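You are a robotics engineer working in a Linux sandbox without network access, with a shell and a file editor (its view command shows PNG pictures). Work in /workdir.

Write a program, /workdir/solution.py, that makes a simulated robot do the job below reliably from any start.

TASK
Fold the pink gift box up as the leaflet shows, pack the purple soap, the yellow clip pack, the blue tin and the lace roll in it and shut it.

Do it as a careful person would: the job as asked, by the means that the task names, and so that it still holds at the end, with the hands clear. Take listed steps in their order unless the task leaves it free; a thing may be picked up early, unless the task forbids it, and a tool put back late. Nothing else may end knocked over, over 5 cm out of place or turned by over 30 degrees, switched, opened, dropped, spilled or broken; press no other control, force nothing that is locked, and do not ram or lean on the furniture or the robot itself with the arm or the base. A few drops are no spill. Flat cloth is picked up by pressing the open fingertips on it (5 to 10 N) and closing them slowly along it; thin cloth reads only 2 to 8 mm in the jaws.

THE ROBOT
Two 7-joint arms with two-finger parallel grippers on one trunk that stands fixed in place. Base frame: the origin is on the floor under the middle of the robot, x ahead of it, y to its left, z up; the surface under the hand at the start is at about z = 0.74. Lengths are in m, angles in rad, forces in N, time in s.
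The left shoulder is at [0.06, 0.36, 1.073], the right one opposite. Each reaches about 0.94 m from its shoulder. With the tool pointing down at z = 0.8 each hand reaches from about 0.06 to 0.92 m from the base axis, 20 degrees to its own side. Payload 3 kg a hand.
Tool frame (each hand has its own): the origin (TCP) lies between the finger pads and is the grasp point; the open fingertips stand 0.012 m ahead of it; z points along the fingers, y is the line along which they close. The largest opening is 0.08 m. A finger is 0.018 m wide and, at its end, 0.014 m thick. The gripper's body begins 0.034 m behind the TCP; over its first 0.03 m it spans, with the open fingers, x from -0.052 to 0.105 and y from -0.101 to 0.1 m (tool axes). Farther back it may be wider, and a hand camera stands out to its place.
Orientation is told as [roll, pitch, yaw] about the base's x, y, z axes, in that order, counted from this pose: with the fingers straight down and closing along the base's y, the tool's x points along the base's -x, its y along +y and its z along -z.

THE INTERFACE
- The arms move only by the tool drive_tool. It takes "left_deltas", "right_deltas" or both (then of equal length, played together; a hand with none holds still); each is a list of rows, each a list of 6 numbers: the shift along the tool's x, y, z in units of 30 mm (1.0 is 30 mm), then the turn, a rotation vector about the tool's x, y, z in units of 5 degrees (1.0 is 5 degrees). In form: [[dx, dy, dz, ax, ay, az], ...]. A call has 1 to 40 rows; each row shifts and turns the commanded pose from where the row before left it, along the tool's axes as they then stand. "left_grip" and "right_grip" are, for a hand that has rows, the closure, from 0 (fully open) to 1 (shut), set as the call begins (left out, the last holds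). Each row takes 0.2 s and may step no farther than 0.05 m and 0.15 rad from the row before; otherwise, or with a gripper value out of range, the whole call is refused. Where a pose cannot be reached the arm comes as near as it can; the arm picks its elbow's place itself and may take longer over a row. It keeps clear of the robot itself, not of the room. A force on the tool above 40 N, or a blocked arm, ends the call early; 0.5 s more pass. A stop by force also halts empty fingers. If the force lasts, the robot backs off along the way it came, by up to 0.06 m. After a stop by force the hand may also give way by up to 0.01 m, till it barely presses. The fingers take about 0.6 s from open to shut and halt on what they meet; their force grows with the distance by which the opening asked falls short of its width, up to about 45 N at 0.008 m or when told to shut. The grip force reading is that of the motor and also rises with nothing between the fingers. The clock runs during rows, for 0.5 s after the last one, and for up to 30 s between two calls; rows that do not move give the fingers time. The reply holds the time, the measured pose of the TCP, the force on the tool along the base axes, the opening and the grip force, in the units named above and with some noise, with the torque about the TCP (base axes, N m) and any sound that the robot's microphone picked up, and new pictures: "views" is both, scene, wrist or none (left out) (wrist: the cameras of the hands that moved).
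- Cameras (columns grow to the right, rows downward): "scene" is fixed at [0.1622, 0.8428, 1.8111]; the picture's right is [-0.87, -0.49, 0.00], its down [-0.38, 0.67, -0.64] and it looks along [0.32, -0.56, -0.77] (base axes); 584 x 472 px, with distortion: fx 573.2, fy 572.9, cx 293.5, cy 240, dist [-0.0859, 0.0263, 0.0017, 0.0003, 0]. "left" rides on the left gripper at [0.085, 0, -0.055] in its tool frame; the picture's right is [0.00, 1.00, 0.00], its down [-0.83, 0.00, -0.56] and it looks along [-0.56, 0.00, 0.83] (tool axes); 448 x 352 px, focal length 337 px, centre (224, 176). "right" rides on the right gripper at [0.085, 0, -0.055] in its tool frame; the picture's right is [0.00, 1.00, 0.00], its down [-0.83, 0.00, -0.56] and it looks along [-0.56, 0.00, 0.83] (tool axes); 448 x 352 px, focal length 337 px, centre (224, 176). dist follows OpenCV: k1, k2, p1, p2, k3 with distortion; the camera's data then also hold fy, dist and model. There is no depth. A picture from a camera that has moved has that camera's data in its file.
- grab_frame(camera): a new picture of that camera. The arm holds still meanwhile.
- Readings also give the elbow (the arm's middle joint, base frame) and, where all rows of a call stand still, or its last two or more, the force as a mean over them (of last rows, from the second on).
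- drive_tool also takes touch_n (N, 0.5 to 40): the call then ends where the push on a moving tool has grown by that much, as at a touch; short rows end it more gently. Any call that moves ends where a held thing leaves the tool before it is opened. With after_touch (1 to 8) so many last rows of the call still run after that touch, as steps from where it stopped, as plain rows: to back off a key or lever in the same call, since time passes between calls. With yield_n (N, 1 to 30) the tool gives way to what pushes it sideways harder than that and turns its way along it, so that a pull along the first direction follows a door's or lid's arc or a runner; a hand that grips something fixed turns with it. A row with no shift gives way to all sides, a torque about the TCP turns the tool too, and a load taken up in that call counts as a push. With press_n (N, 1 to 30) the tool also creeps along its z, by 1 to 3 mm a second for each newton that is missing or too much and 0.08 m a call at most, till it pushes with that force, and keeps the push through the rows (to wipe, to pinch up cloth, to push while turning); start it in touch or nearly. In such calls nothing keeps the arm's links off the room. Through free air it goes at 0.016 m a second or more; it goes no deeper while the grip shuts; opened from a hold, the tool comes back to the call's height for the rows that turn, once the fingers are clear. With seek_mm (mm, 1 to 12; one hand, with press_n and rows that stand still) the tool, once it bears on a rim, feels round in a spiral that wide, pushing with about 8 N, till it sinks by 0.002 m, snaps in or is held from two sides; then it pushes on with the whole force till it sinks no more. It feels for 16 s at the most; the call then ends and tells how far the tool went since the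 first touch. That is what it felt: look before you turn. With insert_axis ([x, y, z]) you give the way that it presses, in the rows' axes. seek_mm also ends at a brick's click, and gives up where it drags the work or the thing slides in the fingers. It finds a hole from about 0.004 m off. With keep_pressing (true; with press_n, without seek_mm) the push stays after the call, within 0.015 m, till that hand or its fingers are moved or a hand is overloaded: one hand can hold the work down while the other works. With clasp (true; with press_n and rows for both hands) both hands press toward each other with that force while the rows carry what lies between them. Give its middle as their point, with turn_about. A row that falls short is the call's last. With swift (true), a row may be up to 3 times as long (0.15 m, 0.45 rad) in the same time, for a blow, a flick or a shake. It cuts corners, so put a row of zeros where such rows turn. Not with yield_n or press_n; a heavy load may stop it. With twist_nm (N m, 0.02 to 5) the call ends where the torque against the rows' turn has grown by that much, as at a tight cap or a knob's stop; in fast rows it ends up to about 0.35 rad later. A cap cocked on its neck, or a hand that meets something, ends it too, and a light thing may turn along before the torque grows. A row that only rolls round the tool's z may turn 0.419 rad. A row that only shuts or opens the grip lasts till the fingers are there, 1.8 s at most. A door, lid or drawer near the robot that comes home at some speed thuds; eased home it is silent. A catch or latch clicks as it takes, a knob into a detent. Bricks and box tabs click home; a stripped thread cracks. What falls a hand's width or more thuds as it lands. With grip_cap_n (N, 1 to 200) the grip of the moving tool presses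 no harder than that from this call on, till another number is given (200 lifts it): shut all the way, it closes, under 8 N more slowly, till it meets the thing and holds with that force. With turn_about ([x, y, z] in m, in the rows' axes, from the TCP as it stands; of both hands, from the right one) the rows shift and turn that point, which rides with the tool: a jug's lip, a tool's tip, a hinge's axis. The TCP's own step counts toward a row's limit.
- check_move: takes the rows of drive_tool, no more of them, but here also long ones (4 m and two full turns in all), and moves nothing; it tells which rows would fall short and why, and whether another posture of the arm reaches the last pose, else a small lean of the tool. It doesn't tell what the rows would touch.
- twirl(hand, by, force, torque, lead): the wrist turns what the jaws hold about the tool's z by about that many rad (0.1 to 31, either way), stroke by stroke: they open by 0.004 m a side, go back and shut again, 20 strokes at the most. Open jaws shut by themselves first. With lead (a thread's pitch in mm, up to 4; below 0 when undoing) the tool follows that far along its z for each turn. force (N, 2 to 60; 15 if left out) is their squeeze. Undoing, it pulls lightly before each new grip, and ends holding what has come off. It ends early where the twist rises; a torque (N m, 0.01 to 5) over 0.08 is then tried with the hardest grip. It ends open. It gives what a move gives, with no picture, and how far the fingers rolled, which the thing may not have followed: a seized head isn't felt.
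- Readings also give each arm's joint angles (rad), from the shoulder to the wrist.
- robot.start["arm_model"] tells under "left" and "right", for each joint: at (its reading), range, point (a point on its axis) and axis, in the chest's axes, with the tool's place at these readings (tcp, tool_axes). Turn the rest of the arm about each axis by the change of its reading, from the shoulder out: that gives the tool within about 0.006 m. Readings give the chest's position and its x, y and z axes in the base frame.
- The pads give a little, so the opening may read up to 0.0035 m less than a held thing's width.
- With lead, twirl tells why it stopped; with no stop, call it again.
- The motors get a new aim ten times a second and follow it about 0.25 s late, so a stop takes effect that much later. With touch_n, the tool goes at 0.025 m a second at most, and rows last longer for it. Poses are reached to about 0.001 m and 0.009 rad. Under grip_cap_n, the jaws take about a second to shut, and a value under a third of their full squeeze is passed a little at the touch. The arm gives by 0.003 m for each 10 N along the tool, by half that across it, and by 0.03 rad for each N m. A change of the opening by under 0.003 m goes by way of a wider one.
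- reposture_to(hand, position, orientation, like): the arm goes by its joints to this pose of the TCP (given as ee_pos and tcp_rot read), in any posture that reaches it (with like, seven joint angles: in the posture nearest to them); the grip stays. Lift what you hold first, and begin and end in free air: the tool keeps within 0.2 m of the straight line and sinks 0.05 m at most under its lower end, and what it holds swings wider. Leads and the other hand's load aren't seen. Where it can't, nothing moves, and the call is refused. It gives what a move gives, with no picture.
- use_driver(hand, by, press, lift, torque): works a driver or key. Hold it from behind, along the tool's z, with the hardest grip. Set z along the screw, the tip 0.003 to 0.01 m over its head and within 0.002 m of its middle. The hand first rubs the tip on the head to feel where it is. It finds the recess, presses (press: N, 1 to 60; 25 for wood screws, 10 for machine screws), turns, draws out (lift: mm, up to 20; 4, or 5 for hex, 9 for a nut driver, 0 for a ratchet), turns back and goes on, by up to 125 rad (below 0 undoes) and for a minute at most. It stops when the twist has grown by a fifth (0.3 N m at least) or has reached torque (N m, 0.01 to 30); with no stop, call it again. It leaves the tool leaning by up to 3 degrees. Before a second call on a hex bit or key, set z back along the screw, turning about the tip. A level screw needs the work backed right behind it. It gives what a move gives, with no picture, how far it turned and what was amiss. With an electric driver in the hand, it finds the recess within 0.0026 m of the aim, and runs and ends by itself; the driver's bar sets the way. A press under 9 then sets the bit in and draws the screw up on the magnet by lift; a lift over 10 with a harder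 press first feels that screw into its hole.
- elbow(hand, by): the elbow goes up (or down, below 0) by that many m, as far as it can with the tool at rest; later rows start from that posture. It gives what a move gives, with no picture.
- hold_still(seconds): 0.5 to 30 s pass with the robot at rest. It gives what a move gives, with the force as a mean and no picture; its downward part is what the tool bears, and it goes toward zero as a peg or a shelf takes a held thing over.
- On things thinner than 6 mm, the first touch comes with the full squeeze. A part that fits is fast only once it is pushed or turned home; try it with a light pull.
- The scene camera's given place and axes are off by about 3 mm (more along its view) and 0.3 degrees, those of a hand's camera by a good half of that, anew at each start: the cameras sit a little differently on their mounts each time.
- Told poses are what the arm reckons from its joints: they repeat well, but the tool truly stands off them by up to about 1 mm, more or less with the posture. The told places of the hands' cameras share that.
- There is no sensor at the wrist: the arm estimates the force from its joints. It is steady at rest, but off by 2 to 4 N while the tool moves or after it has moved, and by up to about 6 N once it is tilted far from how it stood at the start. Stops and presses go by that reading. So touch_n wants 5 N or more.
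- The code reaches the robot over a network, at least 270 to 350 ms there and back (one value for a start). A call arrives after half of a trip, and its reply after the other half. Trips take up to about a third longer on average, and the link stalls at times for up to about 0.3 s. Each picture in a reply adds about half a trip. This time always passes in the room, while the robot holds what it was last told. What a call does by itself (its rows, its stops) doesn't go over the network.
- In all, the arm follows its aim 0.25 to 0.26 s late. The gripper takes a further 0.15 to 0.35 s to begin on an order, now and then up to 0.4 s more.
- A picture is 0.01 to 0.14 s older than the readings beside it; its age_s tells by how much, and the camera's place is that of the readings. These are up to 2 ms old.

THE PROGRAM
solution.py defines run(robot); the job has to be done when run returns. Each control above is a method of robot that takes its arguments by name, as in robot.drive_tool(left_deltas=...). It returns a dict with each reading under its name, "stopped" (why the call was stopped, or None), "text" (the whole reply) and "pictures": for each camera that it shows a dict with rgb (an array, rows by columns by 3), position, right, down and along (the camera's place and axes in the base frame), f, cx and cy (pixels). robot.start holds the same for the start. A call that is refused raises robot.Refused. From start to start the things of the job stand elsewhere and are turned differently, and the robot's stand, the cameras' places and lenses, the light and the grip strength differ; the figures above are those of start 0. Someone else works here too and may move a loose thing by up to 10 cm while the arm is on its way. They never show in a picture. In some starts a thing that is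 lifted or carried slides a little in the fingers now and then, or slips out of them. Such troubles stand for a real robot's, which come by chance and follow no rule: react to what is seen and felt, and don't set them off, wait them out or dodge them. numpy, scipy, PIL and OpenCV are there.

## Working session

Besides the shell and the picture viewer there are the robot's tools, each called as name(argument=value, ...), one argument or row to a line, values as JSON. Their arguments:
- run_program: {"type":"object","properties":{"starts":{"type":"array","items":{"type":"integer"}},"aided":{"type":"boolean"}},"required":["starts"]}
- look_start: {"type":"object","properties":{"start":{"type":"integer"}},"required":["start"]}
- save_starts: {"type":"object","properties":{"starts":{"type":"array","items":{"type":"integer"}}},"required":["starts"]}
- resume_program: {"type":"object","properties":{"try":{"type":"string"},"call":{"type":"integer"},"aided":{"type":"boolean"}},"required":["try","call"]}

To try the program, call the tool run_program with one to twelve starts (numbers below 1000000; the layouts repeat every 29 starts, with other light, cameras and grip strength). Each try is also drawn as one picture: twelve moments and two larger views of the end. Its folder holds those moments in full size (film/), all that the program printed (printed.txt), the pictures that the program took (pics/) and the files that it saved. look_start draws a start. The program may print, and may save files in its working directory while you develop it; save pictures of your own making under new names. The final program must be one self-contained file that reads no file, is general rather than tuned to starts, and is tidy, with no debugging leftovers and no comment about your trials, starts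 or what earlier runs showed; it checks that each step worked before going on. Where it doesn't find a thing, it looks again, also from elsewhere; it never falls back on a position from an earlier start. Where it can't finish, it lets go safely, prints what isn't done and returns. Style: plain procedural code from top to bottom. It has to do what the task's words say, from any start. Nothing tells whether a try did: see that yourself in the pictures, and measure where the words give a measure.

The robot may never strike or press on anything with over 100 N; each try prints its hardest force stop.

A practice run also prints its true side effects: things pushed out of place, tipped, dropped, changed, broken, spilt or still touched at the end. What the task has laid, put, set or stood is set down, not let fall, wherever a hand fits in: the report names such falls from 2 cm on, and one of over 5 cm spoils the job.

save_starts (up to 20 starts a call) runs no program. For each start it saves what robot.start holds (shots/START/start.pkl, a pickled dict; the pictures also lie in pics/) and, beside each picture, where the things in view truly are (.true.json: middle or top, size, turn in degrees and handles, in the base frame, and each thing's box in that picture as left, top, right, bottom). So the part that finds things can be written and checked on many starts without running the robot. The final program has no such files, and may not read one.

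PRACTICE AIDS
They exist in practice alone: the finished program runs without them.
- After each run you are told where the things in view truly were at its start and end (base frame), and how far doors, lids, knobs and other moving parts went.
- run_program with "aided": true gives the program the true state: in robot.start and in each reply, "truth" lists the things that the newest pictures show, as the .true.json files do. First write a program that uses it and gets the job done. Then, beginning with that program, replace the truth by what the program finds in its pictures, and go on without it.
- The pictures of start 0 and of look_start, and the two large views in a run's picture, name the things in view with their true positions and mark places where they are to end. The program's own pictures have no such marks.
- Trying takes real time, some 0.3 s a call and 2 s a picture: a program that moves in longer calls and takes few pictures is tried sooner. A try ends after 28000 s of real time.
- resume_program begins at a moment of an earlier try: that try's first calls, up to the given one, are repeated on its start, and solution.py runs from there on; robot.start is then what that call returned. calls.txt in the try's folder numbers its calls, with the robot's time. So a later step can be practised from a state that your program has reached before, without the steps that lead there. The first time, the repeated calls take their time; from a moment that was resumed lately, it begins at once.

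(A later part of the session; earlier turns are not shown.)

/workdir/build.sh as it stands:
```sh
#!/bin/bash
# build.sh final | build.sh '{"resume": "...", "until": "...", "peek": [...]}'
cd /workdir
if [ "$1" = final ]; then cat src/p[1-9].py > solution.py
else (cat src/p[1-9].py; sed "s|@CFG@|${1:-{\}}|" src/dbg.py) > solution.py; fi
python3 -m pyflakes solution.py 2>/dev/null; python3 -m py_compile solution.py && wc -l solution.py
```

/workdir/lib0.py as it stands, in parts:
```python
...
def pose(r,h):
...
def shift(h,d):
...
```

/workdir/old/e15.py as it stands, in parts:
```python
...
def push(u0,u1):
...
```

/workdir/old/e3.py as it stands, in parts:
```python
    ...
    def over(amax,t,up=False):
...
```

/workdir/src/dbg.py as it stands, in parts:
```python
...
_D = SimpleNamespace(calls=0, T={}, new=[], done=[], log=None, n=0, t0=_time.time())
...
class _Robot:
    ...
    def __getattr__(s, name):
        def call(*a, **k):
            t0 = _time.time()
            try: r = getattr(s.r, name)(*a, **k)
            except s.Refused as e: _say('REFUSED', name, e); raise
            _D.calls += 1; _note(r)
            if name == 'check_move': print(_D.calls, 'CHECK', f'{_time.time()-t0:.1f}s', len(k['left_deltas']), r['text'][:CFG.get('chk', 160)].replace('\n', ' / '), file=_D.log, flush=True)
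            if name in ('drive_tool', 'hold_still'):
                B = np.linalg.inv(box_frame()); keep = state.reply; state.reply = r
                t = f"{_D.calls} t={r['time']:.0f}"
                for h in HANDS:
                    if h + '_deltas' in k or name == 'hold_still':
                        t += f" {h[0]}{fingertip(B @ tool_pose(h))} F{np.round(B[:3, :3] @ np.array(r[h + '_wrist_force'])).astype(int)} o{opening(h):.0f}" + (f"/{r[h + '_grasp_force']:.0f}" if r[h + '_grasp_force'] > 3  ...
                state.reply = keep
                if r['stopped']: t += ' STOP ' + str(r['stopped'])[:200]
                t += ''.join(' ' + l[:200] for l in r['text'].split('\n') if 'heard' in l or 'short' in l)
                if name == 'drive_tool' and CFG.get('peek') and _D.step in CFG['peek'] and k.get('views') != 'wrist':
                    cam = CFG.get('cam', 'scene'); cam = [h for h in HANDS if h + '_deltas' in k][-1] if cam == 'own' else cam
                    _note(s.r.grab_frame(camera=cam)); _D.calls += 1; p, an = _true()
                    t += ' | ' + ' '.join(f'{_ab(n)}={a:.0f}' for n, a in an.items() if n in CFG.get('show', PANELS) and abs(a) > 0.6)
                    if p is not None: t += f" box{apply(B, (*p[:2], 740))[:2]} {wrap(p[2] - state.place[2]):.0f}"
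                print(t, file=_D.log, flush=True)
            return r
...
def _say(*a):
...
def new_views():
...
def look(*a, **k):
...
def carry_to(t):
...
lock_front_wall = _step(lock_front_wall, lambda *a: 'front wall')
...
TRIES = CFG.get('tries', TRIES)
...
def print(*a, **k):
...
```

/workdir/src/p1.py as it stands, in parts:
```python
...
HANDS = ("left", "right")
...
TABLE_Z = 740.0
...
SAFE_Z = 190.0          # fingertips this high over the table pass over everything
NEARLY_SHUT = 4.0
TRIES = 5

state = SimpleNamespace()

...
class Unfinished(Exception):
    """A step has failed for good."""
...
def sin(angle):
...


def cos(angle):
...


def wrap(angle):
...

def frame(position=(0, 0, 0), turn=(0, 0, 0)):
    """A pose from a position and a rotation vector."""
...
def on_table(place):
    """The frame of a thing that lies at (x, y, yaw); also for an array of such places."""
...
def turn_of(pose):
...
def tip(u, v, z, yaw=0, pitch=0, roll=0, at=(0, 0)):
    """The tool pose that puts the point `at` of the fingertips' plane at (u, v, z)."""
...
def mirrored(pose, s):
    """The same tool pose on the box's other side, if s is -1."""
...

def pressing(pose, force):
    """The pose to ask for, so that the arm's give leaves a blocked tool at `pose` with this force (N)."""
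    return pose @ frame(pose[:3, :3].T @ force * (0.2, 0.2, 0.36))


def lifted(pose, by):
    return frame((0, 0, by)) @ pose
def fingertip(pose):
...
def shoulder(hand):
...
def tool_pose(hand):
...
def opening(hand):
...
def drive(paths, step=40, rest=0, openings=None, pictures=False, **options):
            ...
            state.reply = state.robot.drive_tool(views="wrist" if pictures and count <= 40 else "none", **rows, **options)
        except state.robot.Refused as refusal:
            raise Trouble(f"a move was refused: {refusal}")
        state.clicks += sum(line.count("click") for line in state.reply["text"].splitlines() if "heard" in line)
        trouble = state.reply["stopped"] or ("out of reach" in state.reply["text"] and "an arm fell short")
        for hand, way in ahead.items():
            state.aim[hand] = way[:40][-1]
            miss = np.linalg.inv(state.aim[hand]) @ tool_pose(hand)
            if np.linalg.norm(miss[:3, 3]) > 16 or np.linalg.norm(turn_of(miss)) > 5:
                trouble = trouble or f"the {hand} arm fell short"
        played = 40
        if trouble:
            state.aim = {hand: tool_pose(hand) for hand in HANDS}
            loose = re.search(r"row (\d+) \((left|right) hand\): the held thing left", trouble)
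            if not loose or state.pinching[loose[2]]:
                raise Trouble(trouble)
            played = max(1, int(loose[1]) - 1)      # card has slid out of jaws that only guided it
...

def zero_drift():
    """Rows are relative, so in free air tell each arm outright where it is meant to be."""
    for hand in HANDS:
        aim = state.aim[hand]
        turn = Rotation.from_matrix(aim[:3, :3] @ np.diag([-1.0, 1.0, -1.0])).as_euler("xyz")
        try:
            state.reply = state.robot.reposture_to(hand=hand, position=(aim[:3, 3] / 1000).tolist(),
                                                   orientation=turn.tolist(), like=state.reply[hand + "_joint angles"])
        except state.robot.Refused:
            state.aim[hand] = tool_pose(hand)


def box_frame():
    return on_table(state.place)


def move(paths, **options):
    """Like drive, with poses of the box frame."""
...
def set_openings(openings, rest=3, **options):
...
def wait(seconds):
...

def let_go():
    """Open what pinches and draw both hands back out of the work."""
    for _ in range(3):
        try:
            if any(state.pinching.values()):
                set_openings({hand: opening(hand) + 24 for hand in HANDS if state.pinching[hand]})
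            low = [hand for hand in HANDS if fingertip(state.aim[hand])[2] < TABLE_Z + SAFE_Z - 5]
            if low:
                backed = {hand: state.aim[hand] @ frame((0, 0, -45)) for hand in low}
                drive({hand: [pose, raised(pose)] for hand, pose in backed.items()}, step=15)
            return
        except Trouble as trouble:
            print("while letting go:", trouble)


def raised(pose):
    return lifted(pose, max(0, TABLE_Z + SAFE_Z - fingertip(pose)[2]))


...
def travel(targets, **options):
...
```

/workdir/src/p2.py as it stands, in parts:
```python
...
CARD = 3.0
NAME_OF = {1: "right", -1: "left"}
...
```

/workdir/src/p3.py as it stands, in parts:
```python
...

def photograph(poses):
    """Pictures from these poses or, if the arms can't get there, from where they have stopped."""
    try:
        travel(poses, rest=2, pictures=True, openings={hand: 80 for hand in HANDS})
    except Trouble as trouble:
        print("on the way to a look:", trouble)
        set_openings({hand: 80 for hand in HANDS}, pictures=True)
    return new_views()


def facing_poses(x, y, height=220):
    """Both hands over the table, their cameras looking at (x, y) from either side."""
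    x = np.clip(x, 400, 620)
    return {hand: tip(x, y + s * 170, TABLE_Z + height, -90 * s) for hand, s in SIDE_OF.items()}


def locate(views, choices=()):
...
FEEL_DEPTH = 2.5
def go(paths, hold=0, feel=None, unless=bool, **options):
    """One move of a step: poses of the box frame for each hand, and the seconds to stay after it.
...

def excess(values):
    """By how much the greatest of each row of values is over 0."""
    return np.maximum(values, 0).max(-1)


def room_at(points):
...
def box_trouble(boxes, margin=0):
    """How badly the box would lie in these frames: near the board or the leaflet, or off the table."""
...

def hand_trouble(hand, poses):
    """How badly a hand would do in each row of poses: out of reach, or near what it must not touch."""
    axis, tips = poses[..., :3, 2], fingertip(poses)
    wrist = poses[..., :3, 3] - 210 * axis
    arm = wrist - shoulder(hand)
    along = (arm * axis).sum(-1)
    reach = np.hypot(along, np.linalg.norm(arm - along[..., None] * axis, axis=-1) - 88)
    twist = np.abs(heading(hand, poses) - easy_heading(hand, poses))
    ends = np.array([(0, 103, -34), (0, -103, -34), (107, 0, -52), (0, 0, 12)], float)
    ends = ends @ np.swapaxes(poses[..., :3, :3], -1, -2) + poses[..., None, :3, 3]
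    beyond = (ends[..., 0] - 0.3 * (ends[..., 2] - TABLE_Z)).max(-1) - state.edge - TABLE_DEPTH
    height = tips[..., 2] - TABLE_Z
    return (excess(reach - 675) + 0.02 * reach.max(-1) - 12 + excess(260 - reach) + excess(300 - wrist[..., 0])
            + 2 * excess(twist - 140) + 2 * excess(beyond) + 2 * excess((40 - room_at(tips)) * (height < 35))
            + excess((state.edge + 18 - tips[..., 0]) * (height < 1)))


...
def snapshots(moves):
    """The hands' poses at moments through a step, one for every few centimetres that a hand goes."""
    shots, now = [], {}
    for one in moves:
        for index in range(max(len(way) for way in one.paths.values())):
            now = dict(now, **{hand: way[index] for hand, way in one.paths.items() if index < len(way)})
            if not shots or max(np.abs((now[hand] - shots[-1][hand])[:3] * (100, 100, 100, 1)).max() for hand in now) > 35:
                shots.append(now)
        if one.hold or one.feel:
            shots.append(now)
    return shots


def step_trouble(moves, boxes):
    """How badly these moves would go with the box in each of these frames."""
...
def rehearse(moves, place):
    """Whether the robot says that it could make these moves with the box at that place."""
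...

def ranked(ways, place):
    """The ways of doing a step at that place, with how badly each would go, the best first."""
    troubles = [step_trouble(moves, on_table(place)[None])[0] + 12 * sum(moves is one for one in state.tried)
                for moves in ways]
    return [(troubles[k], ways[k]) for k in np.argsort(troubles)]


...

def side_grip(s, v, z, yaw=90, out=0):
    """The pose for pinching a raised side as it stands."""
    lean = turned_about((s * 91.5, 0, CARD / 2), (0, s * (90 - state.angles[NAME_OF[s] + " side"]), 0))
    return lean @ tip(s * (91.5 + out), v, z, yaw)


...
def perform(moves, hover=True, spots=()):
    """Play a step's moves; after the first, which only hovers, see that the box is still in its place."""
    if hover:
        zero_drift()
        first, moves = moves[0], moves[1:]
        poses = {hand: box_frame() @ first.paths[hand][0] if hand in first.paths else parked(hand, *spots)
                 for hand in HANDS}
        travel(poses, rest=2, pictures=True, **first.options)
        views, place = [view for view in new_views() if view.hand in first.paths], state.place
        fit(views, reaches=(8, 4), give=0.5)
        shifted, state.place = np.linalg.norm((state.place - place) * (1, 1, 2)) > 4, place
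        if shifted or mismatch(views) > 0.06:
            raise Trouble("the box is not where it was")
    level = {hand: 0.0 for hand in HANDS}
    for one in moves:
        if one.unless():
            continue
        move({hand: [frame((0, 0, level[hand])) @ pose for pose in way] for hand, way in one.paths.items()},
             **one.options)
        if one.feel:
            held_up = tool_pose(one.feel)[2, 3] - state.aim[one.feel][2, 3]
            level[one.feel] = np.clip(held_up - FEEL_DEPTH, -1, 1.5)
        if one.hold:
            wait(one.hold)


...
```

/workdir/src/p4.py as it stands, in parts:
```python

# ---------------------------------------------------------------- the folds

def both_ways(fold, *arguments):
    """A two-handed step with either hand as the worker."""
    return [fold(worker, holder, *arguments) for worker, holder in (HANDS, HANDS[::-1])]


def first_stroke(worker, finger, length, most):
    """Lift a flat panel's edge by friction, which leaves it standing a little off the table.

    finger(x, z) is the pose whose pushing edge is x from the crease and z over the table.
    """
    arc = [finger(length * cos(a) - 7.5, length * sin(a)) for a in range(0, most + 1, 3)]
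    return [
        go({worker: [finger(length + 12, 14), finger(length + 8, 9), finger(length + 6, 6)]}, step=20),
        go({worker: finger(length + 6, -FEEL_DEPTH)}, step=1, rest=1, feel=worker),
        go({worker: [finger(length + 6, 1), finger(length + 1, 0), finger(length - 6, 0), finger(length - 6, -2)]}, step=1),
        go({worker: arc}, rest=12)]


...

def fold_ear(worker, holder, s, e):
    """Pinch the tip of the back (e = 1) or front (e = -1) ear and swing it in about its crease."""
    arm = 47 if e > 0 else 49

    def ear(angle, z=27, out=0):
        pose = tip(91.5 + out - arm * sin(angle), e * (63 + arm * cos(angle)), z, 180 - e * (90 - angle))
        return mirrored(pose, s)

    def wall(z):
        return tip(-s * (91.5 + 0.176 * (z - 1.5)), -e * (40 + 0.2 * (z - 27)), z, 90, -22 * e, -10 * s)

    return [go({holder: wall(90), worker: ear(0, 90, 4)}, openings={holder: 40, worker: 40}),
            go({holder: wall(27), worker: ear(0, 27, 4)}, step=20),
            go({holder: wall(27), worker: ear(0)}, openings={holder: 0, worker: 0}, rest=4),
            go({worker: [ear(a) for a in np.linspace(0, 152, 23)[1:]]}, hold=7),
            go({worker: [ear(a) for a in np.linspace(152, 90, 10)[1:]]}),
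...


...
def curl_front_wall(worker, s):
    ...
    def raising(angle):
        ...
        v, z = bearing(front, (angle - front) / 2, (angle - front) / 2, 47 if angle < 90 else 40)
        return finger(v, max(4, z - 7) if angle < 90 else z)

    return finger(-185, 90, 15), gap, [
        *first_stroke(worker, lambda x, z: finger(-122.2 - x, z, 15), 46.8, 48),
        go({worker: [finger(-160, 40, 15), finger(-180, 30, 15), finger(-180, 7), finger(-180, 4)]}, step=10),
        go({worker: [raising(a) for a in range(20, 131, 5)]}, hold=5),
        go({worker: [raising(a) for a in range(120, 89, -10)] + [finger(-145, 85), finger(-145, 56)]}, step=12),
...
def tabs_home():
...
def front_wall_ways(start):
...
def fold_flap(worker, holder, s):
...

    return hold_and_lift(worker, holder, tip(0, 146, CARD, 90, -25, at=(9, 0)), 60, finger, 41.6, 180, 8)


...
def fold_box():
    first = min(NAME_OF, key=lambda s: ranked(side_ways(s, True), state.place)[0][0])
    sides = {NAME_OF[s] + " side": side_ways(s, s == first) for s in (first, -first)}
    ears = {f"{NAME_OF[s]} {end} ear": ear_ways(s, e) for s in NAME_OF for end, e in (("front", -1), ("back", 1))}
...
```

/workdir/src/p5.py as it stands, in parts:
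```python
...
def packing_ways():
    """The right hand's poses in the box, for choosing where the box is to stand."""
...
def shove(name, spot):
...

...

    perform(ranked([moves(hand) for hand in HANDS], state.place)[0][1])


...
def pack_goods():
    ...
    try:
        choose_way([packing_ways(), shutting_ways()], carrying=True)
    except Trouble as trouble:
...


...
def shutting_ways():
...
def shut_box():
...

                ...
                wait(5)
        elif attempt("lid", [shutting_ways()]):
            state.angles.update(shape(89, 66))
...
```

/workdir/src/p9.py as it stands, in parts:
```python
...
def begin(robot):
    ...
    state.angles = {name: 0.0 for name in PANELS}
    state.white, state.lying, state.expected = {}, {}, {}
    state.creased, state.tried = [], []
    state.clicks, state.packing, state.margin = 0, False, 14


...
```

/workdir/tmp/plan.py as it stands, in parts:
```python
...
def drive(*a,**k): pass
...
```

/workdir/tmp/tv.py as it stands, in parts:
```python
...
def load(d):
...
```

```bash
cd /workdir && cat tmp/plan.py; cat tmp/first.py; cat > tmp/bend.py <<'EOF'
import pickle,glob,numpy as np,sys
sys.path.insert(0,'/workdir')
src=''.join(open(f'/workdir/src/p{k}.py').read() for k in (1,2,3,4,5,9)); exec(src)
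def bend(hand,poses):
    axis=poses[...,:3,2]; arm=poses[...,:3,3]-210*axis-shoulder(hand)
    aside=arm-(arm*axis).sum(-1,keepdims=True)*axis
    arm=arm-88*aside/np.linalg.norm(aside,axis=-1,keepdims=True)
    reach=np.linalg.norm(arm,axis=-1); level=np.hypot(arm[...,0],arm[...,1])
    dip=np.arctan2(-arm[...,2],level)+np.arccos(np.clip((393**2+reach**2-327**2)/(786*reach),-1,1))
    return np.degrees(np.arctan2(-axis[...,2],(axis[...,:2]*arm[...,:2]).sum(-1)/level)-dip)-12,reach
rows=[]
for f in sorted(glob.glob('runs/076_start*/v*.pkl')):
    d=pickle.load(open(f,'rb')); state.reply=d['state']['reply']
    for h in HANDS:
        q=np.degrees(state.reply[h+'_joint angles']); b,r=bend(h,tool_pose(h))
        rows.append((b,q[5],q[4],q[2],r,f[9:],h,d['step']))
rows.sort()
e=np.array([r[1]*cos(r[2])-r[0] for r in rows]); print(len(rows),np.percentile(e,[1,10,50,90,99]))
seen=set()
for r in rows:
    key=(r[5].split('/')[0],r[7],r[6])
    if r[0]<12 and key not in seen: seen.add(key); print('est %.0f q6 %.0f q5 %.0f q3 %.0f reach %.0f'%r[:5],*r[5:])
EOF
python3 tmp/bend.py | head -70
```

```text
import sys,pickle,glob,time,json
exec(''.join(open(f'/workdir/src/{p}.py').read() for p in ('p1','p2','p3','p4','p5')))
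sys.path.insert(0,'/workdir/tmp'); from lay import truth
np.set_printoptions(precision=0,suppress=True,linewidth=200)
EDGE={0:300,1:300,2:300,3:250,4:250,5:400,6:250,7:400,8:250,9:350,10:300,11:300,12:250,13:350,14:300,15:350,16:300,17:350,18:300,19:250,20:250,21:350,22:400,23:350,24:350,25:300,26:300,27:300,28:250}
def setup(i):
    T=truth(i); b=T['pink gift box']; state.place=np.array([b['centre'][0]*1000,b['centre'][1]*1000,b['yaw']]); state.edge=EDGE[i]
    state.angles={n:0. for n in PANELS}; state.tried=[]
    g=[T[n] for n in ('purple soap','yellow clip pack','blue tin','lace roll') if n in T]
    if 'board of goods' in T: c=np.array(T['board of goods']['centre'][:2])*1000; y=T['board of goods']['yaw']
    else: c=np.mean([t['centre'][:2] for t in g],0)*1000; y=g[0]['yaw']
    grid=plan_grid(MAP_CELL); q=(grid-c)@on_table((0,0,y))[:2,:2]; taken=((np.abs(q[...,0])<88)&(np.abs(q[...,1])<98)).astype(np.uint8)
    state.room=MAP_CELL*(cv2.distanceTransform(1-taken,cv2.DIST_L2,5)-cv2.distanceTransform(taken,cv2.DIST_L2,5)); state.board=c
log=[]
def perform(moves,**k): pass
def drive(*a,**k): pass
def look(*a): pass
def rehearse(*a): return True
_carry=carry_to
def carry_to(t):
    state.place=np.array(t,float); log.append(f'[{t[0]-state.edge:.0f},{t[1]:.0f},{t[2]:.0f}]')
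def crease(panel,ways,later,expected,good):
    choose_way([ways]+later,True); log.append(f"{''.join(w[0] for w in panel.split())}:{ranked(ways,state.place)[0][0]+box_trouble(box_frame()[None])[0]:.0f}"); state.angles[panel]=expected
def lock_front_wall():
    ways=front_wall_ways(curl_front_wall)
    crease('front wall',ways,[],90,0); state.angles.update({'wall top':80,'inner wall':99})
if __name__=='__main__':
  for i in (map(int,sys.argv[1:]) if sys.argv[1:] else range(29)):
    setup(i); state.creased=[]; log=[]; state.margin=14; t=time.time(); fold_box()
    state.margin=54; crease('p',packing_ways(),[shutting_ways()],0,0); T=truth(i)
    state.lying={n:SimpleNamespace(place=np.array([*np.array(T[n]['centre'][:2])*1000,T[n]['yaw']]),level=8) for n in GOODS if n in T}
    for n in list(state.lying):
        w=min(80,GOODS[n].across+18); h,g,y=best_grip(n,state.lying[n],w); state.room,keep=state.room*0+999,state.room
        log.append(f"{h[0]}{hand_trouble(h,g[None,None])[0]:.0f}/{clash([g],w,n):.0f}"); state.room=keep; del state.lying[n]
    state.margin=0; crease('s',shutting_ways(),[],0,0)
    print(i,state.edge,' '.join(log),f'{time.time()-t:.0f}s')
import sys; sys.argv=sys.argv[:1]
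exec(open('/workdir/tmp/plan.py').read().split("if __name__")[0])
for i in range(29):
    setup(i); state.margin=14
    out=[]
    for s in (1,-1):
        w=side_ways(s,True); t=[step_trouble(m,box_frame()[None])[0] for m in w]
        out.append(' '.join(f'{x:4.0f}' for x in t))
    print(i,state.edge,state.place,state.board,' | '.join(out))
1046 [-13.10643743  -4.20764957  -0.73462314  -0.38178657  11.58229741]
est -44 q6 41 q5 -139 q3 72 reach 268 start8/v074.pkl left shut
est -36 q6 -33 q5 -11 q3 49 reach 276 start12/v062.pkl left shut
est -33 q6 -33 q5 9 q3 40 reach 308 start17/v040.pkl left back wall
est -33 q6 -33 q5 6 q3 25 reach 318 start4/v033.pkl right back wall
est -32 q6 -33 q5 -12 q3 -27 reach 324 start17/v036.pkl right back wall
est -32 q6 8 q5 150 q3 9 reach 310 start1/v038.pkl right back wall
est -29 q6 -33 q5 38 q3 13 reach 385 start4/v068.pkl right shut
est -28 q6 -29 q5 28 q3 -7 reach 389 start12/v066.pkl right shut
est -25 q6 17 q5 -124 q3 35 reach 371 start12/v032.pkl right back wall
est -24 q6 -22 q5 46 q3 146 reach 348 start1/v067.pkl left shut
est -21 q6 13 q5 -117 q3 19 reach 405 start8/v038.pkl right back wall
est -20 q6 -19 q5 -27 q3 -45 reach 449 start15/v071.pkl right shut
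est -16 q6 18 q5 -105 q3 16 reach 417 start15/v042.pkl right back wall
est -8 q6 23 q5 93 q3 110 reach 274 start0/v012.pkl left right back ear
est -7 q6 -6 q5 38 q3 33 reach 363 start4/v016.pkl right left back ear
est -7 q6 -6 q5 26 q3 26 reach 373 start20/v020.pkl right left back ear
est -6 q6 -5 q5 40 q3 30 reach 374 start1/v018.pkl right left back ear
est -5 q6 22 q5 87 q3 -28 reach 323 start20/v004.pkl left left side
est -5 q6 -5 q5 -22 q3 27 reach 381 start22/v016.pkl left right back ear
est -5 q6 19 q5 86 q3 -68 reach 297 start1/v014.pkl left right back ear
est -5 q6 -4 q5 27 q3 42 reach 361 start17/v018.pkl left right back ear
est -5 q6 18 q5 85 q3 -25 reach 265 start20/v014.pkl left right back ear
est -4 q6 28 q5 90 q3 107 reach 251 start12/v014.pkl left right back ear
est -3 q6 16 q5 81 q3 -23 reach 267 start8/v004.pkl left right side
est -2 q6 4 q5 58 q3 32 reach 326 start8/v030.pkl left right wing
est -2 q6 -2 q5 17 q3 25 reach 411 start8/v020.pkl right left back ear
est -2 q6 -1 q5 27 q3 18 reach 426 start0/v018.pkl right left back ear
est -1 q6 30 q5 -89 q3 -124 reach 394 start1/v008.pkl left right side
est -1 q6 -0 q5 20 q3 29 reach 412 start12/v018.pkl right left back ear
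est -1 q6 19 q5 78 q3 -28 reach 341 start15/v028.pkl left right wing
est -1 q6 2 q5 -50 q3 17 reach 245 start26/v008.pkl left right side
est 0 q6 6 q5 60 q3 -8 reach 250 start20/v022.pkl left front wall
est 1 q6 5 q5 -55 q3 5 reach 212 start14/v006.pkl left right side
est 2 q6 10 q5 57 q3 2 reach 389 start4/v027.pkl left right wing
est 3 q6 3 q5 14 q3 19 reach 483 start0/v004.pkl right right side
est 3 q6 20 q5 71 q3 30 reach 267 start8/v014.pkl left right back ear
est 4 q6 22 q5 72 q3 -45 reach 261 start12/v004.pkl left right side
est 4 q6 8 q5 40 q3 8 reach 427 start1/v030.pkl left right wing
est 4 q6 9 q5 -44 q3 -7 reach 466 start22/v020.pkl right left back ear
est 5 q6 5 q5 -20 q3 7 reach 523 start1/v036.pkl right flap
est 6 q6 12 q5 -47 q3 -2 reach 477 start15/v020.pkl right left back ear
est 6 q6 20 q5 -65 q3 20 reach 484 start4/v008.pkl right right front ear
est 6 q6 23 q5 68 q3 23 reach 260 start15/v014.pkl left right back ear
est 6 q6 18 q5 -58 q3 -1 reach 430 start17/v022.pkl right left back ear
est 7 q6 54 q5 -91 q3 -102 reach 341 start1/v010.pkl left right front ear
est 7 q6 27 q5 -76 q3 43 reach 543 start4/v031.pkl right flap
est 7 q6 15 q5 51 q3 40 reach 305 start15/v008.pkl left right side
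est 7 q6 8 q5 21 q3 19 reach 297 start4/v018.pkl left front wall
est 8 q6 28 q5 -70 q3 63 reach 414 start12/v024.pkl left right wing
est 8 q6 13 q5 -44 q3 12 reach 549 start15/v038.pkl right flap
est 8 q6 16 q5 -51 q3 17 reach 553 start8/v034.pkl right flap
est 9 q6 10 q5 17 q3 23 reach 504 start1/v004.pkl right left side
est 9 q6 37 q5 78 q3 108 reach 324 start0/v016.pkl left left back ear
est 9 q6 10 q5 -21 q3 26 reach 388 start22/v010.pkl left right side
est 10 q6 11 q5 -14 q3 -3 reach 564 start17/v032.pkl right flap
est 11 q6 14 q5 33 q3 13 reach 452 start17/v028.pkl left right wing
est 11 q6 14 q5 -32 q3 3 reach 568 start12/v028.pkl right flap
est 11 q6 11 q5 0 q3 26 reach 475 start8/v008.pkl right left side
```

```bash
cd /workdir && cp -r src old/src_076 && python3 - <<'EOF'
import re
def sub(path, a, b, n=1):
    s=open(path).read(); assert s.count(a)>=1, (path,a); open(path,'w').write(s.replace(a,b) if n==0 else s.replace(a,b,n))
p='src/p1.py'
sub(p,'''def pressing(pose, force):
    """The pose to ask for, so that the arm's give leaves a blocked tool at `pose` with this force (N)."""
    return pose @ frame(pose[:3, :3].T @ force * (0.2, 0.2, 0.36))


''','')
sub(p,'NEARLY_SHUT = 4.0\n','NEARLY_SHUT = 4.0\nGIVE = 0.33             # of a blocked tool, in mm for each newton\nEASY_JOINTS = [0.0, 0.0, 0.0, 2.2, 0.0, 1.0, 0.0]\n')
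sub(p,'> 16 or np.linalg.norm(turn_of(miss)) > 5','> 24 or np.linalg.norm(turn_of(miss)) > 6')
s=open(p).read()
a=s.index('def zero_drift'); b=s.index('def box_frame')
s=s[:a]+'''def wound_up(hand):
    joints = state.reply[hand + "_joint angles"]
    return max(abs(joints[2]), abs(joints[4])) > 1.9


def reposture(hand, pose):
    """Go to a pose in free air by the joints; an arm that has wound itself up unwinds on the way."""
    turn = Rotation.from_matrix(pose[:3, :3] @ np.diag([-1.0, 1.0, -1.0])).as_euler("xyz")
    like = EASY_JOINTS if wound_up(hand) else state.reply[hand + "_joint angles"]
    try:
        state.reply = state.robot.reposture_to(hand=hand, position=(pose[:3, 3] / 1000).tolist(),
                                               orientation=turn.tolist(), like=like)
        state.aim[hand] = tool_pose(hand) if state.reply["stopped"] else pose
    except state.robot.Refused:
        state.aim[hand] = tool_pose(hand)


def zero_drift():
    """Rows are relative, so from time to time tell each arm outright where it is meant to be."""
    for hand in HANDS:
        reposture(hand, raised(state.aim[hand]) if wound_up(hand) else state.aim[hand])


'''+s[b:]
a=s.index('def let_go'); b=s.index('def raised')
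s=s[:a]+'''def bear(hand, force):
    """Correct a blocked tool's aim till it pushes with this force (N, box frame); the result is the shift."""
    before, turn = state.aim[hand], box_frame()[:3, :3]
    for _ in range(4):
        lack = turn @ force + state.reply[hand + "_wrist_force"]
        if np.linalg.norm(lack) < 3:
            break
        drive({hand: frame(GIVE * lack) @ state.aim[hand]}, step=2, rest=2)
    return (state.aim[hand] - before)[:3, 3] @ turn


def let_go():
    """Open what pinches and draw both hands back out of the work."""
    for number in range(5):
        try:
            if any(state.pinching.values()):
                set_openings({hand: opening(hand) + 24 for hand in HANDS if state.pinching[hand]})
            low = [hand for hand in HANDS if fingertip(state.aim[hand])[2] < TABLE_Z + SAFE_Z - 5]
            if low:
                backed = {hand: state.aim[hand] @ frame((0, 0, -45)) for hand in low}
                drive({hand: [pose, raised(pose)] for hand, pose in backed.items()}, step=15)
            return
        except Trouble:
            for hand in HANDS:
                if number >= 2 and wound_up(hand):
                    reposture(hand, raised(state.aim[hand]))


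'''+s[b:]
open(p,'w').write(s)

p='src/p3.py'
s=open(p).read()
a=s.index('def photograph'); b=s.index('def facing_poses')
s=s[:a]+'''def photograph(poses):
    """Pictures from these poses or, if the arms can't get there, from where they have stopped."""
    wide = {hand: 80 for hand in HANDS}
    for _ in range(2):
        try:
            travel(poses, rest=2, pictures=True, openings=wide)
            return new_views()
        except Trouble as trouble:
            print("on the way to a look:", trouble)
            let_go()
            zero_drift()
    set_openings(wide, pictures=True)
    return new_views()


'''+s[b:]
a=s.index('def go('); b=s.index('def excess')
s=s[:a]+'''def go(paths, hold=0, feel=False, force=None, unless=bool, **options):
    """One move of a step: poses of the box frame for each hand, and the seconds to stay after it.

    With feel, the hand ends the move FEEL_DEPTH below a surface, and its later heights count from there.
    With force, it ends the move against something and is set to push so; its next move keeps that push.
    The move is left out if unless() is true when its turn comes.
    """
    paths = {hand: way if isinstance(way, list) else [way] for hand, way in paths.items()}
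    return SimpleNamespace(paths=paths, hold=hold, feel=feel, force=force, unless=unless, options=options)


'''+s[b:]
a=s.index('def hand_trouble'); b=s.index('    twist = np.abs')
s=s[:a]+'''def arm_shape(hand, poses):
    """How far the wrist is from the shoulder, and how far it bends the tool down from the forearm."""
    axis = poses[..., :3, 2]
    arm = poses[..., :3, 3] - 210 * axis - shoulder(hand)
    aside = arm - (arm * axis).sum(-1, keepdims=True) * axis
    arm = arm - 88 * aside / np.linalg.norm(aside, axis=-1, keepdims=True)
    reach, level = np.linalg.norm(arm, axis=-1), np.hypot(arm[..., 0], arm[..., 1])
    forearm = np.arctan2(-arm[..., 2], level) + np.arccos(np.clip((reach + 47500 / reach) / 786, -1, 1))
    tool = np.arctan2(-axis[..., 2], (axis[..., :2] * arm[..., :2]).sum(-1) / level)
    return reach, np.degrees(tool - forearm) - 12


def hand_trouble(hand, poses):
    """How badly a hand would do in each row of poses: out of reach, or near what it must not touch."""
    tips, wrist = fingertip(poses), poses[..., :3, 3] - 210 * poses[..., :3, 2]
    reach, bend = arm_shape(hand, poses)
'''+s[b:]
s=s.replace('''    return (excess(reach - 675) + 0.02 * reach.max(-1) - 12 + excess(260 - reach) + excess(300 - wrist[..., 0])
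            + 2 * excess(twist - 140) + 2 * excess(beyond) + 2 * excess((40 - room_at(tips)) * (height < 35))
            + excess((state.edge + 18 - tips[..., 0]) * (height < 1)))''','''    return (excess(reach - 675) + 0.02 * reach.max(-1) - 12 + excess(260 - reach) + excess(300 - wrist[..., 0])
            + 4 * excess(-25 - bend) + 2 * excess(twist - 140) + 2 * excess(beyond)
            + 2 * excess((40 - room_at(tips)) * (height < 35)))''')
s=s.replace('if one.hold or one.feel:','if one.hold or one.force is not None:')
a=s.index('def ranked'); b=s.index('def side_grip')
s=s[:a]+'''def troubles_at(places, ways, failures=()):
    """How badly each way of doing a step would go at each place; failures (way, place) count against."""
    table = np.array([step_trouble(moves, on_table(places)) for moves in ways])
    for number, place in failures:
        table[number] += 14 * (np.abs(places - place) < (30, 30, 15)).all(1)
    return table


def workable(ways, troubles, place, limit):
    """The number of the best way that is under this limit of trouble and passes its rehearsal, or None."""
    return next((k for k in np.argsort(troubles) if troubles[k] < limit and rehearse(ways[k], place)), None)


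def best_place(steps, failures):
    """The place that suits the first of these steps, and as far as can be the others too."""
    places = np.stack(np.meshgrid(state.edge + np.arange(60, 340, 12), np.arange(-40, 380, 20),
                                  np.arange(-130, -40, 10), indexing="ij"), -1).reshape(-1, 3)
    lying = box_trouble(on_table(places), 8)
    places, lying = places[lying < lying.min() + 25], lying[lying < lying.min() + 25]
    table = troubles_at(places, steps[0], failures)
    troubles = [table.min(0)] + [troubles_at(places, ways).min(0) for ways in steps[1:]]
    later = np.minimum(np.max(troubles, 0), 40) + 0.3 * np.minimum(np.mean(troubles, 0), 40)
    costs = 2 * (lying + troubles[0]) + later + 0.05 * np.abs(places[:, 2] + 90)
    first = places[costs.argmin()]
    for _ in range(10):
        best = costs.argmin()
        if workable(steps[0], table[:, best], places[best], troubles[0][best] + 10) is not None:
            return places[best]
        costs += 1000 * (np.abs(places - places[best]) < (20, 30, 15)).all(1)
    return first


'''+s[b:]
a=s.index('    level = {hand: 0.0')
s=s[:a]+'''    level, push = {hand: np.zeros(3) for hand in HANDS}, {}
    for one in moves:
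        if one.unless():
            continue
        shifts = {hand: frame(level[hand] + push.pop(hand, 0)) for hand in one.paths}
        move({hand: [shifts[hand] @ pose for pose in way] for hand, way in one.paths.items()}, **one.options)
        for hand in one.paths:
            if one.feel:
                level[hand][2] = np.clip((tool_pose(hand) - state.aim[hand])[2, 3] - FEEL_DEPTH, -1, 1.5)
            if one.force is not None:
                push[hand] = bear(hand, one.force)
        if one.hold:
            wait(one.hold)


def choose_way(steps, failures=(), carrying=True):
    """The number of the way to do the first of these steps; the box is moved first if it lies badly for that."""
    ways = steps[0]
    troubles = troubles_at(state.place[None], ways, failures)[:, 0]
    number = workable(ways, troubles, state.place, 15 - box_trouble(box_frame()[None])[0])
    if number is None and carrying and max(state.angles["left side"], state.angles["right side"]) > 55:
        place = best_place(steps, failures)
        if np.abs(wrap(place[2] - state.place[2])) > 4 or np.linalg.norm(place[:2] - state.place[:2]) > 8:
            carry_to(place)
            look()
            troubles = troubles_at(state.place[None], ways, failures)[:, 0]
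    if number is None:
        number = workable(ways, troubles, state.place, 80)
    return troubles.argmin() if number is None else number


def attempt(name, steps, carrying=True):
    """Choose a way to do the first of these steps and play it; False if that broke off."""
    earlier = state.tried.setdefault(name, [])
    try:
        number = choose_way(steps, earlier, carrying)
        earlier.append((number, state.place))
        perform(steps[0][number])
        return True
    except Trouble as trouble:
        print(f"{name}: {trouble}")
        let_go()
        return False
'''
open(p,'w').write(s)

p='src/p4.py'
s=open(p).read()
a=s.index('def first_stroke'); b=s.index('def fold_ear')
s=s[:a]+'''def panel_edge(panels, finger, length, most, seconds):
    """The free edge of flat panels, `length` from their crease, that is to be held at the angle `most`.

    finger(x, z) is the pose whose pushing edge is x from the crease and z over the table.
    """
    inward = (fingertip(finger(0, 0)) - fingertip(finger(length, 0))) / length
    return SimpleNamespace(panels=panels, finger=finger, length=length, inward=inward, most=most, seconds=seconds)


def first_stroke(worker, edge, most, seconds):
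    """Feel how high the card lies, then lift its edge by friction, which leaves it standing a little."""
    def raised_already():
        return sum(state.angles[panel] for panel in edge.panels) > 12

    finger, length = edge.finger, edge.length
    moves = [go({worker: [finger(length - 22, 20), finger(length - 22, CARD + 4)]}, step=20),
             go({worker: finger(length - 22, CARD - FEEL_DEPTH)}, step=1.5, rest=1, feel=True),
             go({worker: [finger(length - 22, 8), finger(length + 4, 8)]}, step=10),
             go({worker: [finger(length + 4, 0.8), finger(length - 6, 0.8)]}, step=1.5, rest=2, force=14 * edge.inward),
             go({worker: [finger(length * cos(a) - 6, 0.8 + length * sin(a)) for a in range(0, most + 1, 3)]}, hold=seconds)]
    for one in moves:
        one.unless = raised_already
    return moves


def edge_lift(worker, edge):
    """Get in under a flat panel's edge and push the panel over."""
    finger, length, most = edge.finger, edge.length, edge.most
    arm = length - 9

    def lean(angle):
        return np.interp(angle, (60, 110), (0, 25))

    def behind(angle):
        out = arm + np.interp(angle, (152, 176), (0, 14))
        off = 1.5 + 18 * max(0, -sin(angle + lean(angle)))
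        return finger(out * cos(angle) + off * sin(angle), 1.5 + out * sin(angle) - off * cos(angle), lean(angle))

    rising = [finger((length - 1.5) * cos(a), max(2, length * sin(a) - 11), lean(a)) for a in range(15, 91, 5)]
    away = 34 if most < 140 else 12
    return [
        *first_stroke(worker, edge, 33, 2),
        go({worker: [finger(length + 4, length / 2), finger(length + 6, 7), finger(length + 6, 4), finger(length + 5, 2)]},
           step=8),
        go({worker: rising + [behind(a) for a in [*range(95, most, 5), most]]}, hold=edge.seconds),
        go({worker: [behind(a) for a in range(most - 10, 95, -10)]
            + [finger(12, arm + 2, 18), finger(away, arm + 6, 15), finger(away, 75, 15)]})]


def hold_and_lift(worker, holder, press, width, edge):
    """Crease a flat panel while the other hand, this far open, holds the card down at the pose `press`."""
    return [go({holder: lifted(press, 72), worker: edge.finger(edge.length + 16, 75)},
               openings={holder: width, worker: NEARLY_SHUT}),
            go({holder: lifted(press, 7)}, step=20),
            go({holder: lifted(press, -8)}, step=2, rest=2, force=(0, 0, -27) - 5 * edge.inward),
            *edge_lift(worker, edge),
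            go({holder: [press, lifted(press, 72)]})]


def side_edge(s, part, crease, v, *fold):
    def finger(x, z, lean=0):
        return mirrored(tip(crease + x, v, z, 180, -lean, at=(-9, 0)), s)

    return panel_edge([f"{NAME_OF[s]} {part}"], finger, *fold)


def side_ways(s, both_flat):
    """The holder stands in line with the push or, if the other side is flat too, across it at one end."""
    stands = [(tip(-52, v, CARD, 0, -20, at=(9, 0)), NEARLY_SHUT, v) for v in (0, -40, 40)]
    stands += [(tip(-58, e * 35, CARD, 180 + 90 * e, -25, at=(9, 0)), 72, -e * 40) for e in (-1, 1)] * both_flat
    return [way for press, width, v in stands
            for way in both_ways(hold_and_lift, mirrored(press, s), width, side_edge(s, "side", 91.5, v, 49.5, 138, 6))]


def wing_ways(s):
    """The wings get only a light crease: their spring against the sides is what keeps the lid shut."""
    press = mirrored(tip(-52, 192, CARD, 0, -20, at=(9, 0)), s)
    return both_ways(hold_and_lift, press, NEARLY_SHUT, side_edge(s, "wing", 87.5, 192, 40.7, 100, 1))


'''+s[b:]
s=s.replace('''        return finger(v, max(4, z - 7) if angle < 90 else z)

    return finger(-185, 90, 15), gap, [
        *first_stroke(worker, lambda x, z: finger(-122.2 - x, z, 15), 46.8, 48),
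        go({worker: [finger(-160, 40, 15), finger(-180, 30, 15), finger(-180, 7), finger(-180, 4)]}, step=10),
        go({worker: [raising(a) for a in range(20, 131, 5)]}, hold=5),''','''        return finger(v + np.interp(angle, (20, 50), (4, 0)), max(2, z - np.interp(angle, (25, 50, 89, 90), (24, 7, 7, 0))))

    edge = panel_edge(FRONT_PARTS, lambda x, z: finger(-122.2 - x, z, 15), 46.8, 130, 5)
    return finger(-185, 90, 15), gap, [
        *first_stroke(worker, edge, 57, 4),
        go({worker: [finger(-160, 48, 15), finger(-180, 35, 15), finger(-180, 7), finger(-178, 2)]}, step=10),
        go({worker: [finger(-172, 2), finger(-168, 2), *map(raising, range(20, 35, 2))]}),
        go({worker: [raising(a) for a in range(35, edge.most + 1, 5)]}, hold=edge.seconds),''')
s=s.replace('''    return hold_and_lift(worker, holder, tip(0, 146, CARD, 90, -25, at=(9, 0)), 60, finger, 41.6, 180, 8)''','''    press = tip(0, 146, CARD, 90, -25, at=(9, 0))
    return hold_and_lift(worker, holder, press, 60, panel_edge(["flap"], finger, 41.6, 180, 8))''')
s=s.replace('''# ---------------------------------------------------------------- the folds
''','''# ---------------------------------------------------------------- the folds

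FRONT_PARTS = ("front wall", "wall top", "inner wall")

''')
a=s.index('def lock_front_wall'); b=s.index('    sides = {')
s=s[:a]+'''def lock_front_wall():
    """Roll the front wall till its tabs click into their slots and it is seen to stay."""
    locked = dict(zip(FRONT_PARTS, (90, 82, 99)))
    shapes = [(a, b, c) for a in (0, 25, 45, 65, 90) for b in (0, 25, 50, 80) for c in (0, 25, 50, 75, 100)]
    state.creased += FRONT_PARTS
    for _ in range(TRIES):
        if state.angles["front wall"] < 80:
            state.clicks = 0
        curled = sum(state.angles[part] for part in FRONT_PARTS) > 125
        if attempt("front wall", [front_wall_ways(scoop_front_wall if curled else curl_front_wall)]):
            state.angles.update(locked)
        look([dict(zip(FRONT_PARTS, shape)) for shape in shapes])
        if tabs_home() and state.angles["front wall"] > 80:
            state.angles.update(locked)
            state.creased = [panel for panel in state.creased if "front" not in panel and panel not in locked]
            return
    raise Unfinished("the front wall did not lock")


def fold_box():
    first = min(NAME_OF, key=lambda s: troubles_at(state.place[None], side_ways(s, True)).min())
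'''+s[b:]
open(p,'w').write(s)

p='src/p5.py'
sub(p,'''    perform(ranked([moves(hand) for hand in HANDS], state.place)[0][1])''','''    ways = [moves(hand) for hand in HANDS]
    perform(ways[troubles_at(state.place[None], ways).argmin()])''')
sub(p,"choose_way([packing_ways(), shutting_ways()], carrying=True)","choose_way([packing_ways(), shutting_ways()])")
sub(p,'''elif attempt("lid", [shutting_ways()])''','''elif attempt("wings", [shutting_ways()])''')
sub('src/p9.py','''    state.white, state.lying, state.expected = {}, {}, {}
    state.creased, state.tried = [], []
    state.clicks, state.packing, state.margin = 0, False, 14''','''    state.white, state.lying, state.expected, state.tried = {}, {}, {}, {}
    state.creased, state.clicks, state.packing, state.margin = [], 0, False, 14''')
p='tmp/plan.py'
sub(p,'state.tried=[]','state.tried={}')
sub(p,'choose_way([ways]+later,True)','choose_way([ways]+later)')
sub(p,'ranked(ways,state.place)[0][0]','troubles_at(state.place[None],ways).min()')
sub('src/dbg.py',''' o{opening(h):.0f}" + (''',''' o{opening(h):.0f}" + ''.join(f" q{j+1}={np.degrees(r[h + '_joint angles'][j]):.0f}" for j in (2, 4) if abs(r[h + '_joint angles'][j]) > 1.9) + (''')
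sub('src/dbg.py','''            if name in ('drive_tool', 'hold_still'):''','''            if name == 'reposture_to' and k['like'] is EASY_JOINTS: _say(_D.calls, 'UNWIND', k['hand'], np.degrees(state.reply[k['hand'] + '_joint angles']).round(), np.degrees(r[k['hand'] + '_joint angles']).round(), r['stopped'], f"t={r['time']:.0f}")
            if name in ('drive_tool', 'hold_still'):''')
EOF
grep -n "ranked\|pressing" src/*.py; ./build.sh; nproc; for k in "0 1 2 3 4 5 6" "7 8 9 10 11 12 13" "14 15 16 17 18 19 20" "21 22 23 24 25 26 27 28"; do python3 tmp/plan.py $k > tmp/plan_${k%% *}.txt & done; wait; cat tmp/plan_0.txt tmp/plan_7.txt tmp/plan_14.txt tmp/plan_21.txt
```

```text
1835 solution.py
2
0 300 rs:-3 [204,80,-60] ls:-8 rfe:-5 rbe:-5 lfe:-3 lbe:-7 fw:-5 [168,60,-60] rw:1 lw:4 f:-0 [180,140,-50] bw:-5 p:0 r0/0 l1/0 r-1/0 r6/0 [216,100,-70] s:-0 3s
1 300 ls:-6 rs:-3 [204,40,-60] rfe:-6 rbe:-5 lfe:-3 lbe:-7 fw:-6 [180,-20,-50] rw:-1 lw:-2 f:-1 [180,140,-50] bw:-5 p:0 r68/0 r-2/0 r-0/0 r-0/0 [216,100,-70] s:-0 5s
2 300 rs:22 [216,40,-70] ls:-8 rfe:-5 rbe:-5 lfe:-3 lbe:-6 fw:-3 [180,-20,-50] rw:-1 lw:-2 f:-1 [180,140,-50] bw:-5 p:0 r-1/0 r-0/0 r0/0 r-2/0 [216,100,-70] s:-0 5s
3 250 ls:-6 rs:-3 [240,80,-50] rfe:-6 rbe:1 lfe:12 lbe:-7 fw:-6 [60,0,-90] rw:-7 lw:-7 [228,140,-50] f:0 bw:-5 p:0 r-4/0 r-3/0 r-4/0 r-3/0 [252,100,-70] s:13 4s
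4 250 ls:-5 rs:-4 rfe:-3 rbe:-2 [228,60,-60] lfe:-2 lbe:-5 [240,60,-50] fw:-6 [60,80,-90] rw:-6 lw:-6 f:5 [228,140,-50] bw:-5 p:0 l1/0 r-2/0 r-1/0 l0/0 [252,100,-70] s:13 2s
5 400 ls:-4 [120,60,-80] rs:-7 rfe:-4 rbe:-6 lfe:-4 lbe:-6 fw:-4 rw:1 lw:1 [72,140,-50] f:0 bw:-3 p:0 r-1/0 r1/0 r0/0 r-1/0 [108,100,-70] s:-1 2s
6 250 rs:-9 ls:-7 rfe:-9 [240,80,-50] rbe:1 lfe:12 lbe:-7 fw:-6 [60,0,-90] rw:-7 lw:-7 [228,140,-50] f:0 bw:-5 p:0 r-5/0 l1/0 r-6/0 r-5/0 [252,100,-70] s:13 2s
7 400 ls:-4 [144,180,-80] rs:-6 rfe:-2 [156,160,-90] rbe:-4 lfe:-3 lbe:-4 fw:3 [72,280,-130] rw:-1 lw:-0 f:-2 [72,160,-50] bw:-4 p:0 l-0/0 r-1/0 r-0/0 l0/0 [108,120,-70] s:2 4s
8 250 rs:-7 [216,180,-90] ls:-8 rfe:-4 [192,260,-120] rbe:-6 [204,140,-50] lfe:14 lbe:1 [240,160,-50] fw:-5 [60,200,-90] rw:-6 lw:-5 [216,160,-50] f:4 bw:0 [252,200,-70] p:1 l-2/0 l0/0 l-1/0 l-0/0 [276,160,-60] s:20 5s
9 350 rs:12 ls:12 rfe:-4 [192,120,-90] rbe:-5 lfe:-3 lbe:-5 fw:-3 rw:11 [72,100,-60] lw:-3 f:4 [132,140,-50] bw:-4 [192,160,-60] p:1 r-2/0 l-1/0 r-4/0 l-1/0 s:12 3s
10 300 ls:-7 rs:-6 rfe:-4 [216,80,-70] rbe:-5 lfe:-3 lbe:-6 fw:-3 [120,80,-50] rw:-3 lw:-3 f:-2 [180,140,-50] bw:-5 p:0 r-4/0 l-0/0 r-5/0 r-3/0 [216,100,-70] s:-0 3s
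11 300 rs:-5 [216,40,-70] ls:-8 rfe:-5 rbe:-5 lfe:-3 lbe:-6 fw:-3 [180,-20,-50] rw:-1 lw:-2 f:-1 [180,140,-50] bw:-5 p:0 r-6/0 r-5/0 r-5/0 l1/0 [216,100,-70] s:-0 6s
12 250 rs:-10 ls:-8 rfe:-6 [240,100,-50] rbe:10 lfe:14 lbe:-7 fw:-6 [60,160,-120] rw:-7 lw:-7 [228,140,-50] f:0 bw:-5 p:0 l0/0 r-2/0 r-0/0 l0/0 [252,100,-70] s:13 3s
13 350 rs:-4 [168,60,-70] ls:-7 rfe:-5 rbe:-5 lfe:-3 lbe:-6 fw:-5 [120,40,-60] rw:-1 lw:-1 f:-0 [228,60,-60] bw:-1 [156,100,-70] p:-0 r-1/0 r-3/0 r-1/0 r-3/0 s:0 3s
14 300 ls:-5 [156,140,-50] rs:-7 rfe:-7 [216,240,-100] rbe:-4 lfe:4 lbe:-4 [192,140,-50] fw:-6 [108,80,-50] rw:-3 lw:-4 f:-3 [180,140,-50] bw:-5 [204,200,-70] p:1 l0/0 r0/0 r4/0 l1/0 [240,140,-60] s:5 4s
15 350 ls:15 [144,180,-70] rs:-7 rfe:-4 [72,300,-120] rbe:-6 [168,220,-90] lfe:-4 lbe:-4 [144,140,-50] fw:-6 [60,80,-50] rw:-3 lw:-4 f:-3 [132,140,-50] bw:-4 [156,200,-70] p:2 l1/0 l-1/0 l1/0 l0/0 [192,140,-60] s:3 4s
16 300 ls:-5 [216,80,-70] rs:-7 rfe:-5 rbe:-5 lfe:-3 lbe:-6 fw:-3 [180,40,-60] rw:1 lw:4 f:-0 [180,140,-50] bw:-5 p:0 r-2/0 l0/0 r-4/0 l1/0 [216,100,-70] s:-0 4s
17 350 ls:-1 [180,100,-90] rs:-7 rfe:-3 rbe:-5 lfe:-4 lbe:-5 fw:-4 rw:1 lw:1 [120,140,-50] f:0 bw:-1 p:0 r-3/0 r-3/0 r-2/0 r-4/0 [168,100,-70] s:-0 3s
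18 300 rs:-4 ls:-3 rfe:-2 rbe:-1 lfe:-2 lbe:0 [192,80,-50] fw:-6 [168,60,-60] rw:1 lw:4 f:-0 [180,140,-50] bw:-5 p:0 r-4/0 r-2/0 l0/0 r-2/0 [216,100,-70] s:-0 3s
19 250 ls:-10 rs:-9 rfe:-8 [240,80,-50] rbe:1 lfe:12 lbe:-7 fw:-6 [60,20,-90] rw:-7 lw:-7 [228,140,-50] f:0 bw:-5 p:0 r-6/0 r-4/0 r-5/0 r-5/0 [252,100,-70] s:13 4s
20 250 ls:-5 rs:-1 [240,140,-50] rfe:-6 [192,200,-120] rbe:-7 [216,100,-60] lfe:-4 lbe:-8 [240,140,-50] fw:-6 [60,140,-90] rw:-6 lw:-6 f:-4 [228,140,-50] bw:-5 p:0 r-5/0 l-1/0 l-2/0 r-4/0 [252,100,-70] s:13 2s
21 350 ls:-4 rs:-1 [156,40,-60] rfe:-6 rbe:-5 lfe:-3 lbe:-7 fw:-6 [120,0,-50] rw:-2 lw:-2 f:-2 [228,60,-60] bw:-1 p:0 r-5/0 r-3/0 r-3/0 r-5/0 [168,100,-70] s:-0 4s
22 400 ls:-3 [132,80,-90] rs:-7 rfe:-3 rbe:-5 lfe:-4 lbe:-5 fw:-4 rw:1 lw:1 [72,140,-50] f:0 bw:-3 p:0 r-3/0 r-1/0 l1/0 r-2/0 [108,100,-70] s:-1 1s
23 350 ls:-3 rs:-3 rfe:-1 rbe:-0 lfe:12 lbe:1 [144,40,-50] fw:-6 [120,0,-50] rw:-2 lw:-2 f:-2 [228,60,-60] bw:-1 p:0 r-3/0 r-4/0 r-5/0 r-3/0 [168,100,-70] s:-0 3s
24 350 ls:-1 [180,40,-90] rs:-7 rfe:-4 rbe:-6 lfe:-4 lbe:-5 fw:-4 rw:1 lw:1 [120,140,-50] f:0 bw:-1 p:0 r-2/0 r1/0 r-1/0 r-0/0 [168,100,-70] s:-0 4s
25 300 rs:-6 [228,120,-90] ls:-1 rfe:3 rbe:4 lfe:2 lbe:6 fw:10 [96,80,-50] rw:-4 lw:-4 f:-3 [180,140,-50] bw:-5 [216,180,-70] p:1 l0/0 l-1/0 l1/0 l-1/0 [216,120,-70] s:2 3s
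26 300 rs:-1 [228,120,-90] ls:-1 rfe:3 rbe:4 lfe:2 lbe:1 fw:10 [96,100,-50] rw:-4 lw:-4 f:-3 [180,140,-50] bw:-5 p:5 r-4/0 l-1/0 r-5/0 l0/0 [216,100,-70] s:-0 4s
27 300 rs:-6 ls:-6 rfe:-2 [228,140,-90] rbe:6 lfe:2 lbe:1 [192,160,-50] fw:-5 [96,100,-50] rw:-4 lw:-4 f:-3 [180,140,-50] bw:-5 [216,160,-70] p:1 l-1/0 l0/0 l1/0 l-1/0 s:12 4s
28 250 rs:1 ls:2 rfe:6 [156,240,-130] rbe:-7 [228,100,-60] lfe:-2 lbe:-5 [240,120,-50] fw:-6 [60,140,-90] rw:-6 lw:-6 f:-4 [228,140,-50] bw:-5 p:0 r-1/0 l-1/0 l1/0 l0/0 [252,100,-70] s:13 3s
```

```bash
cd /workdir
./build.sh '{"tries":3}'
```

```text
1835 solution.py
```

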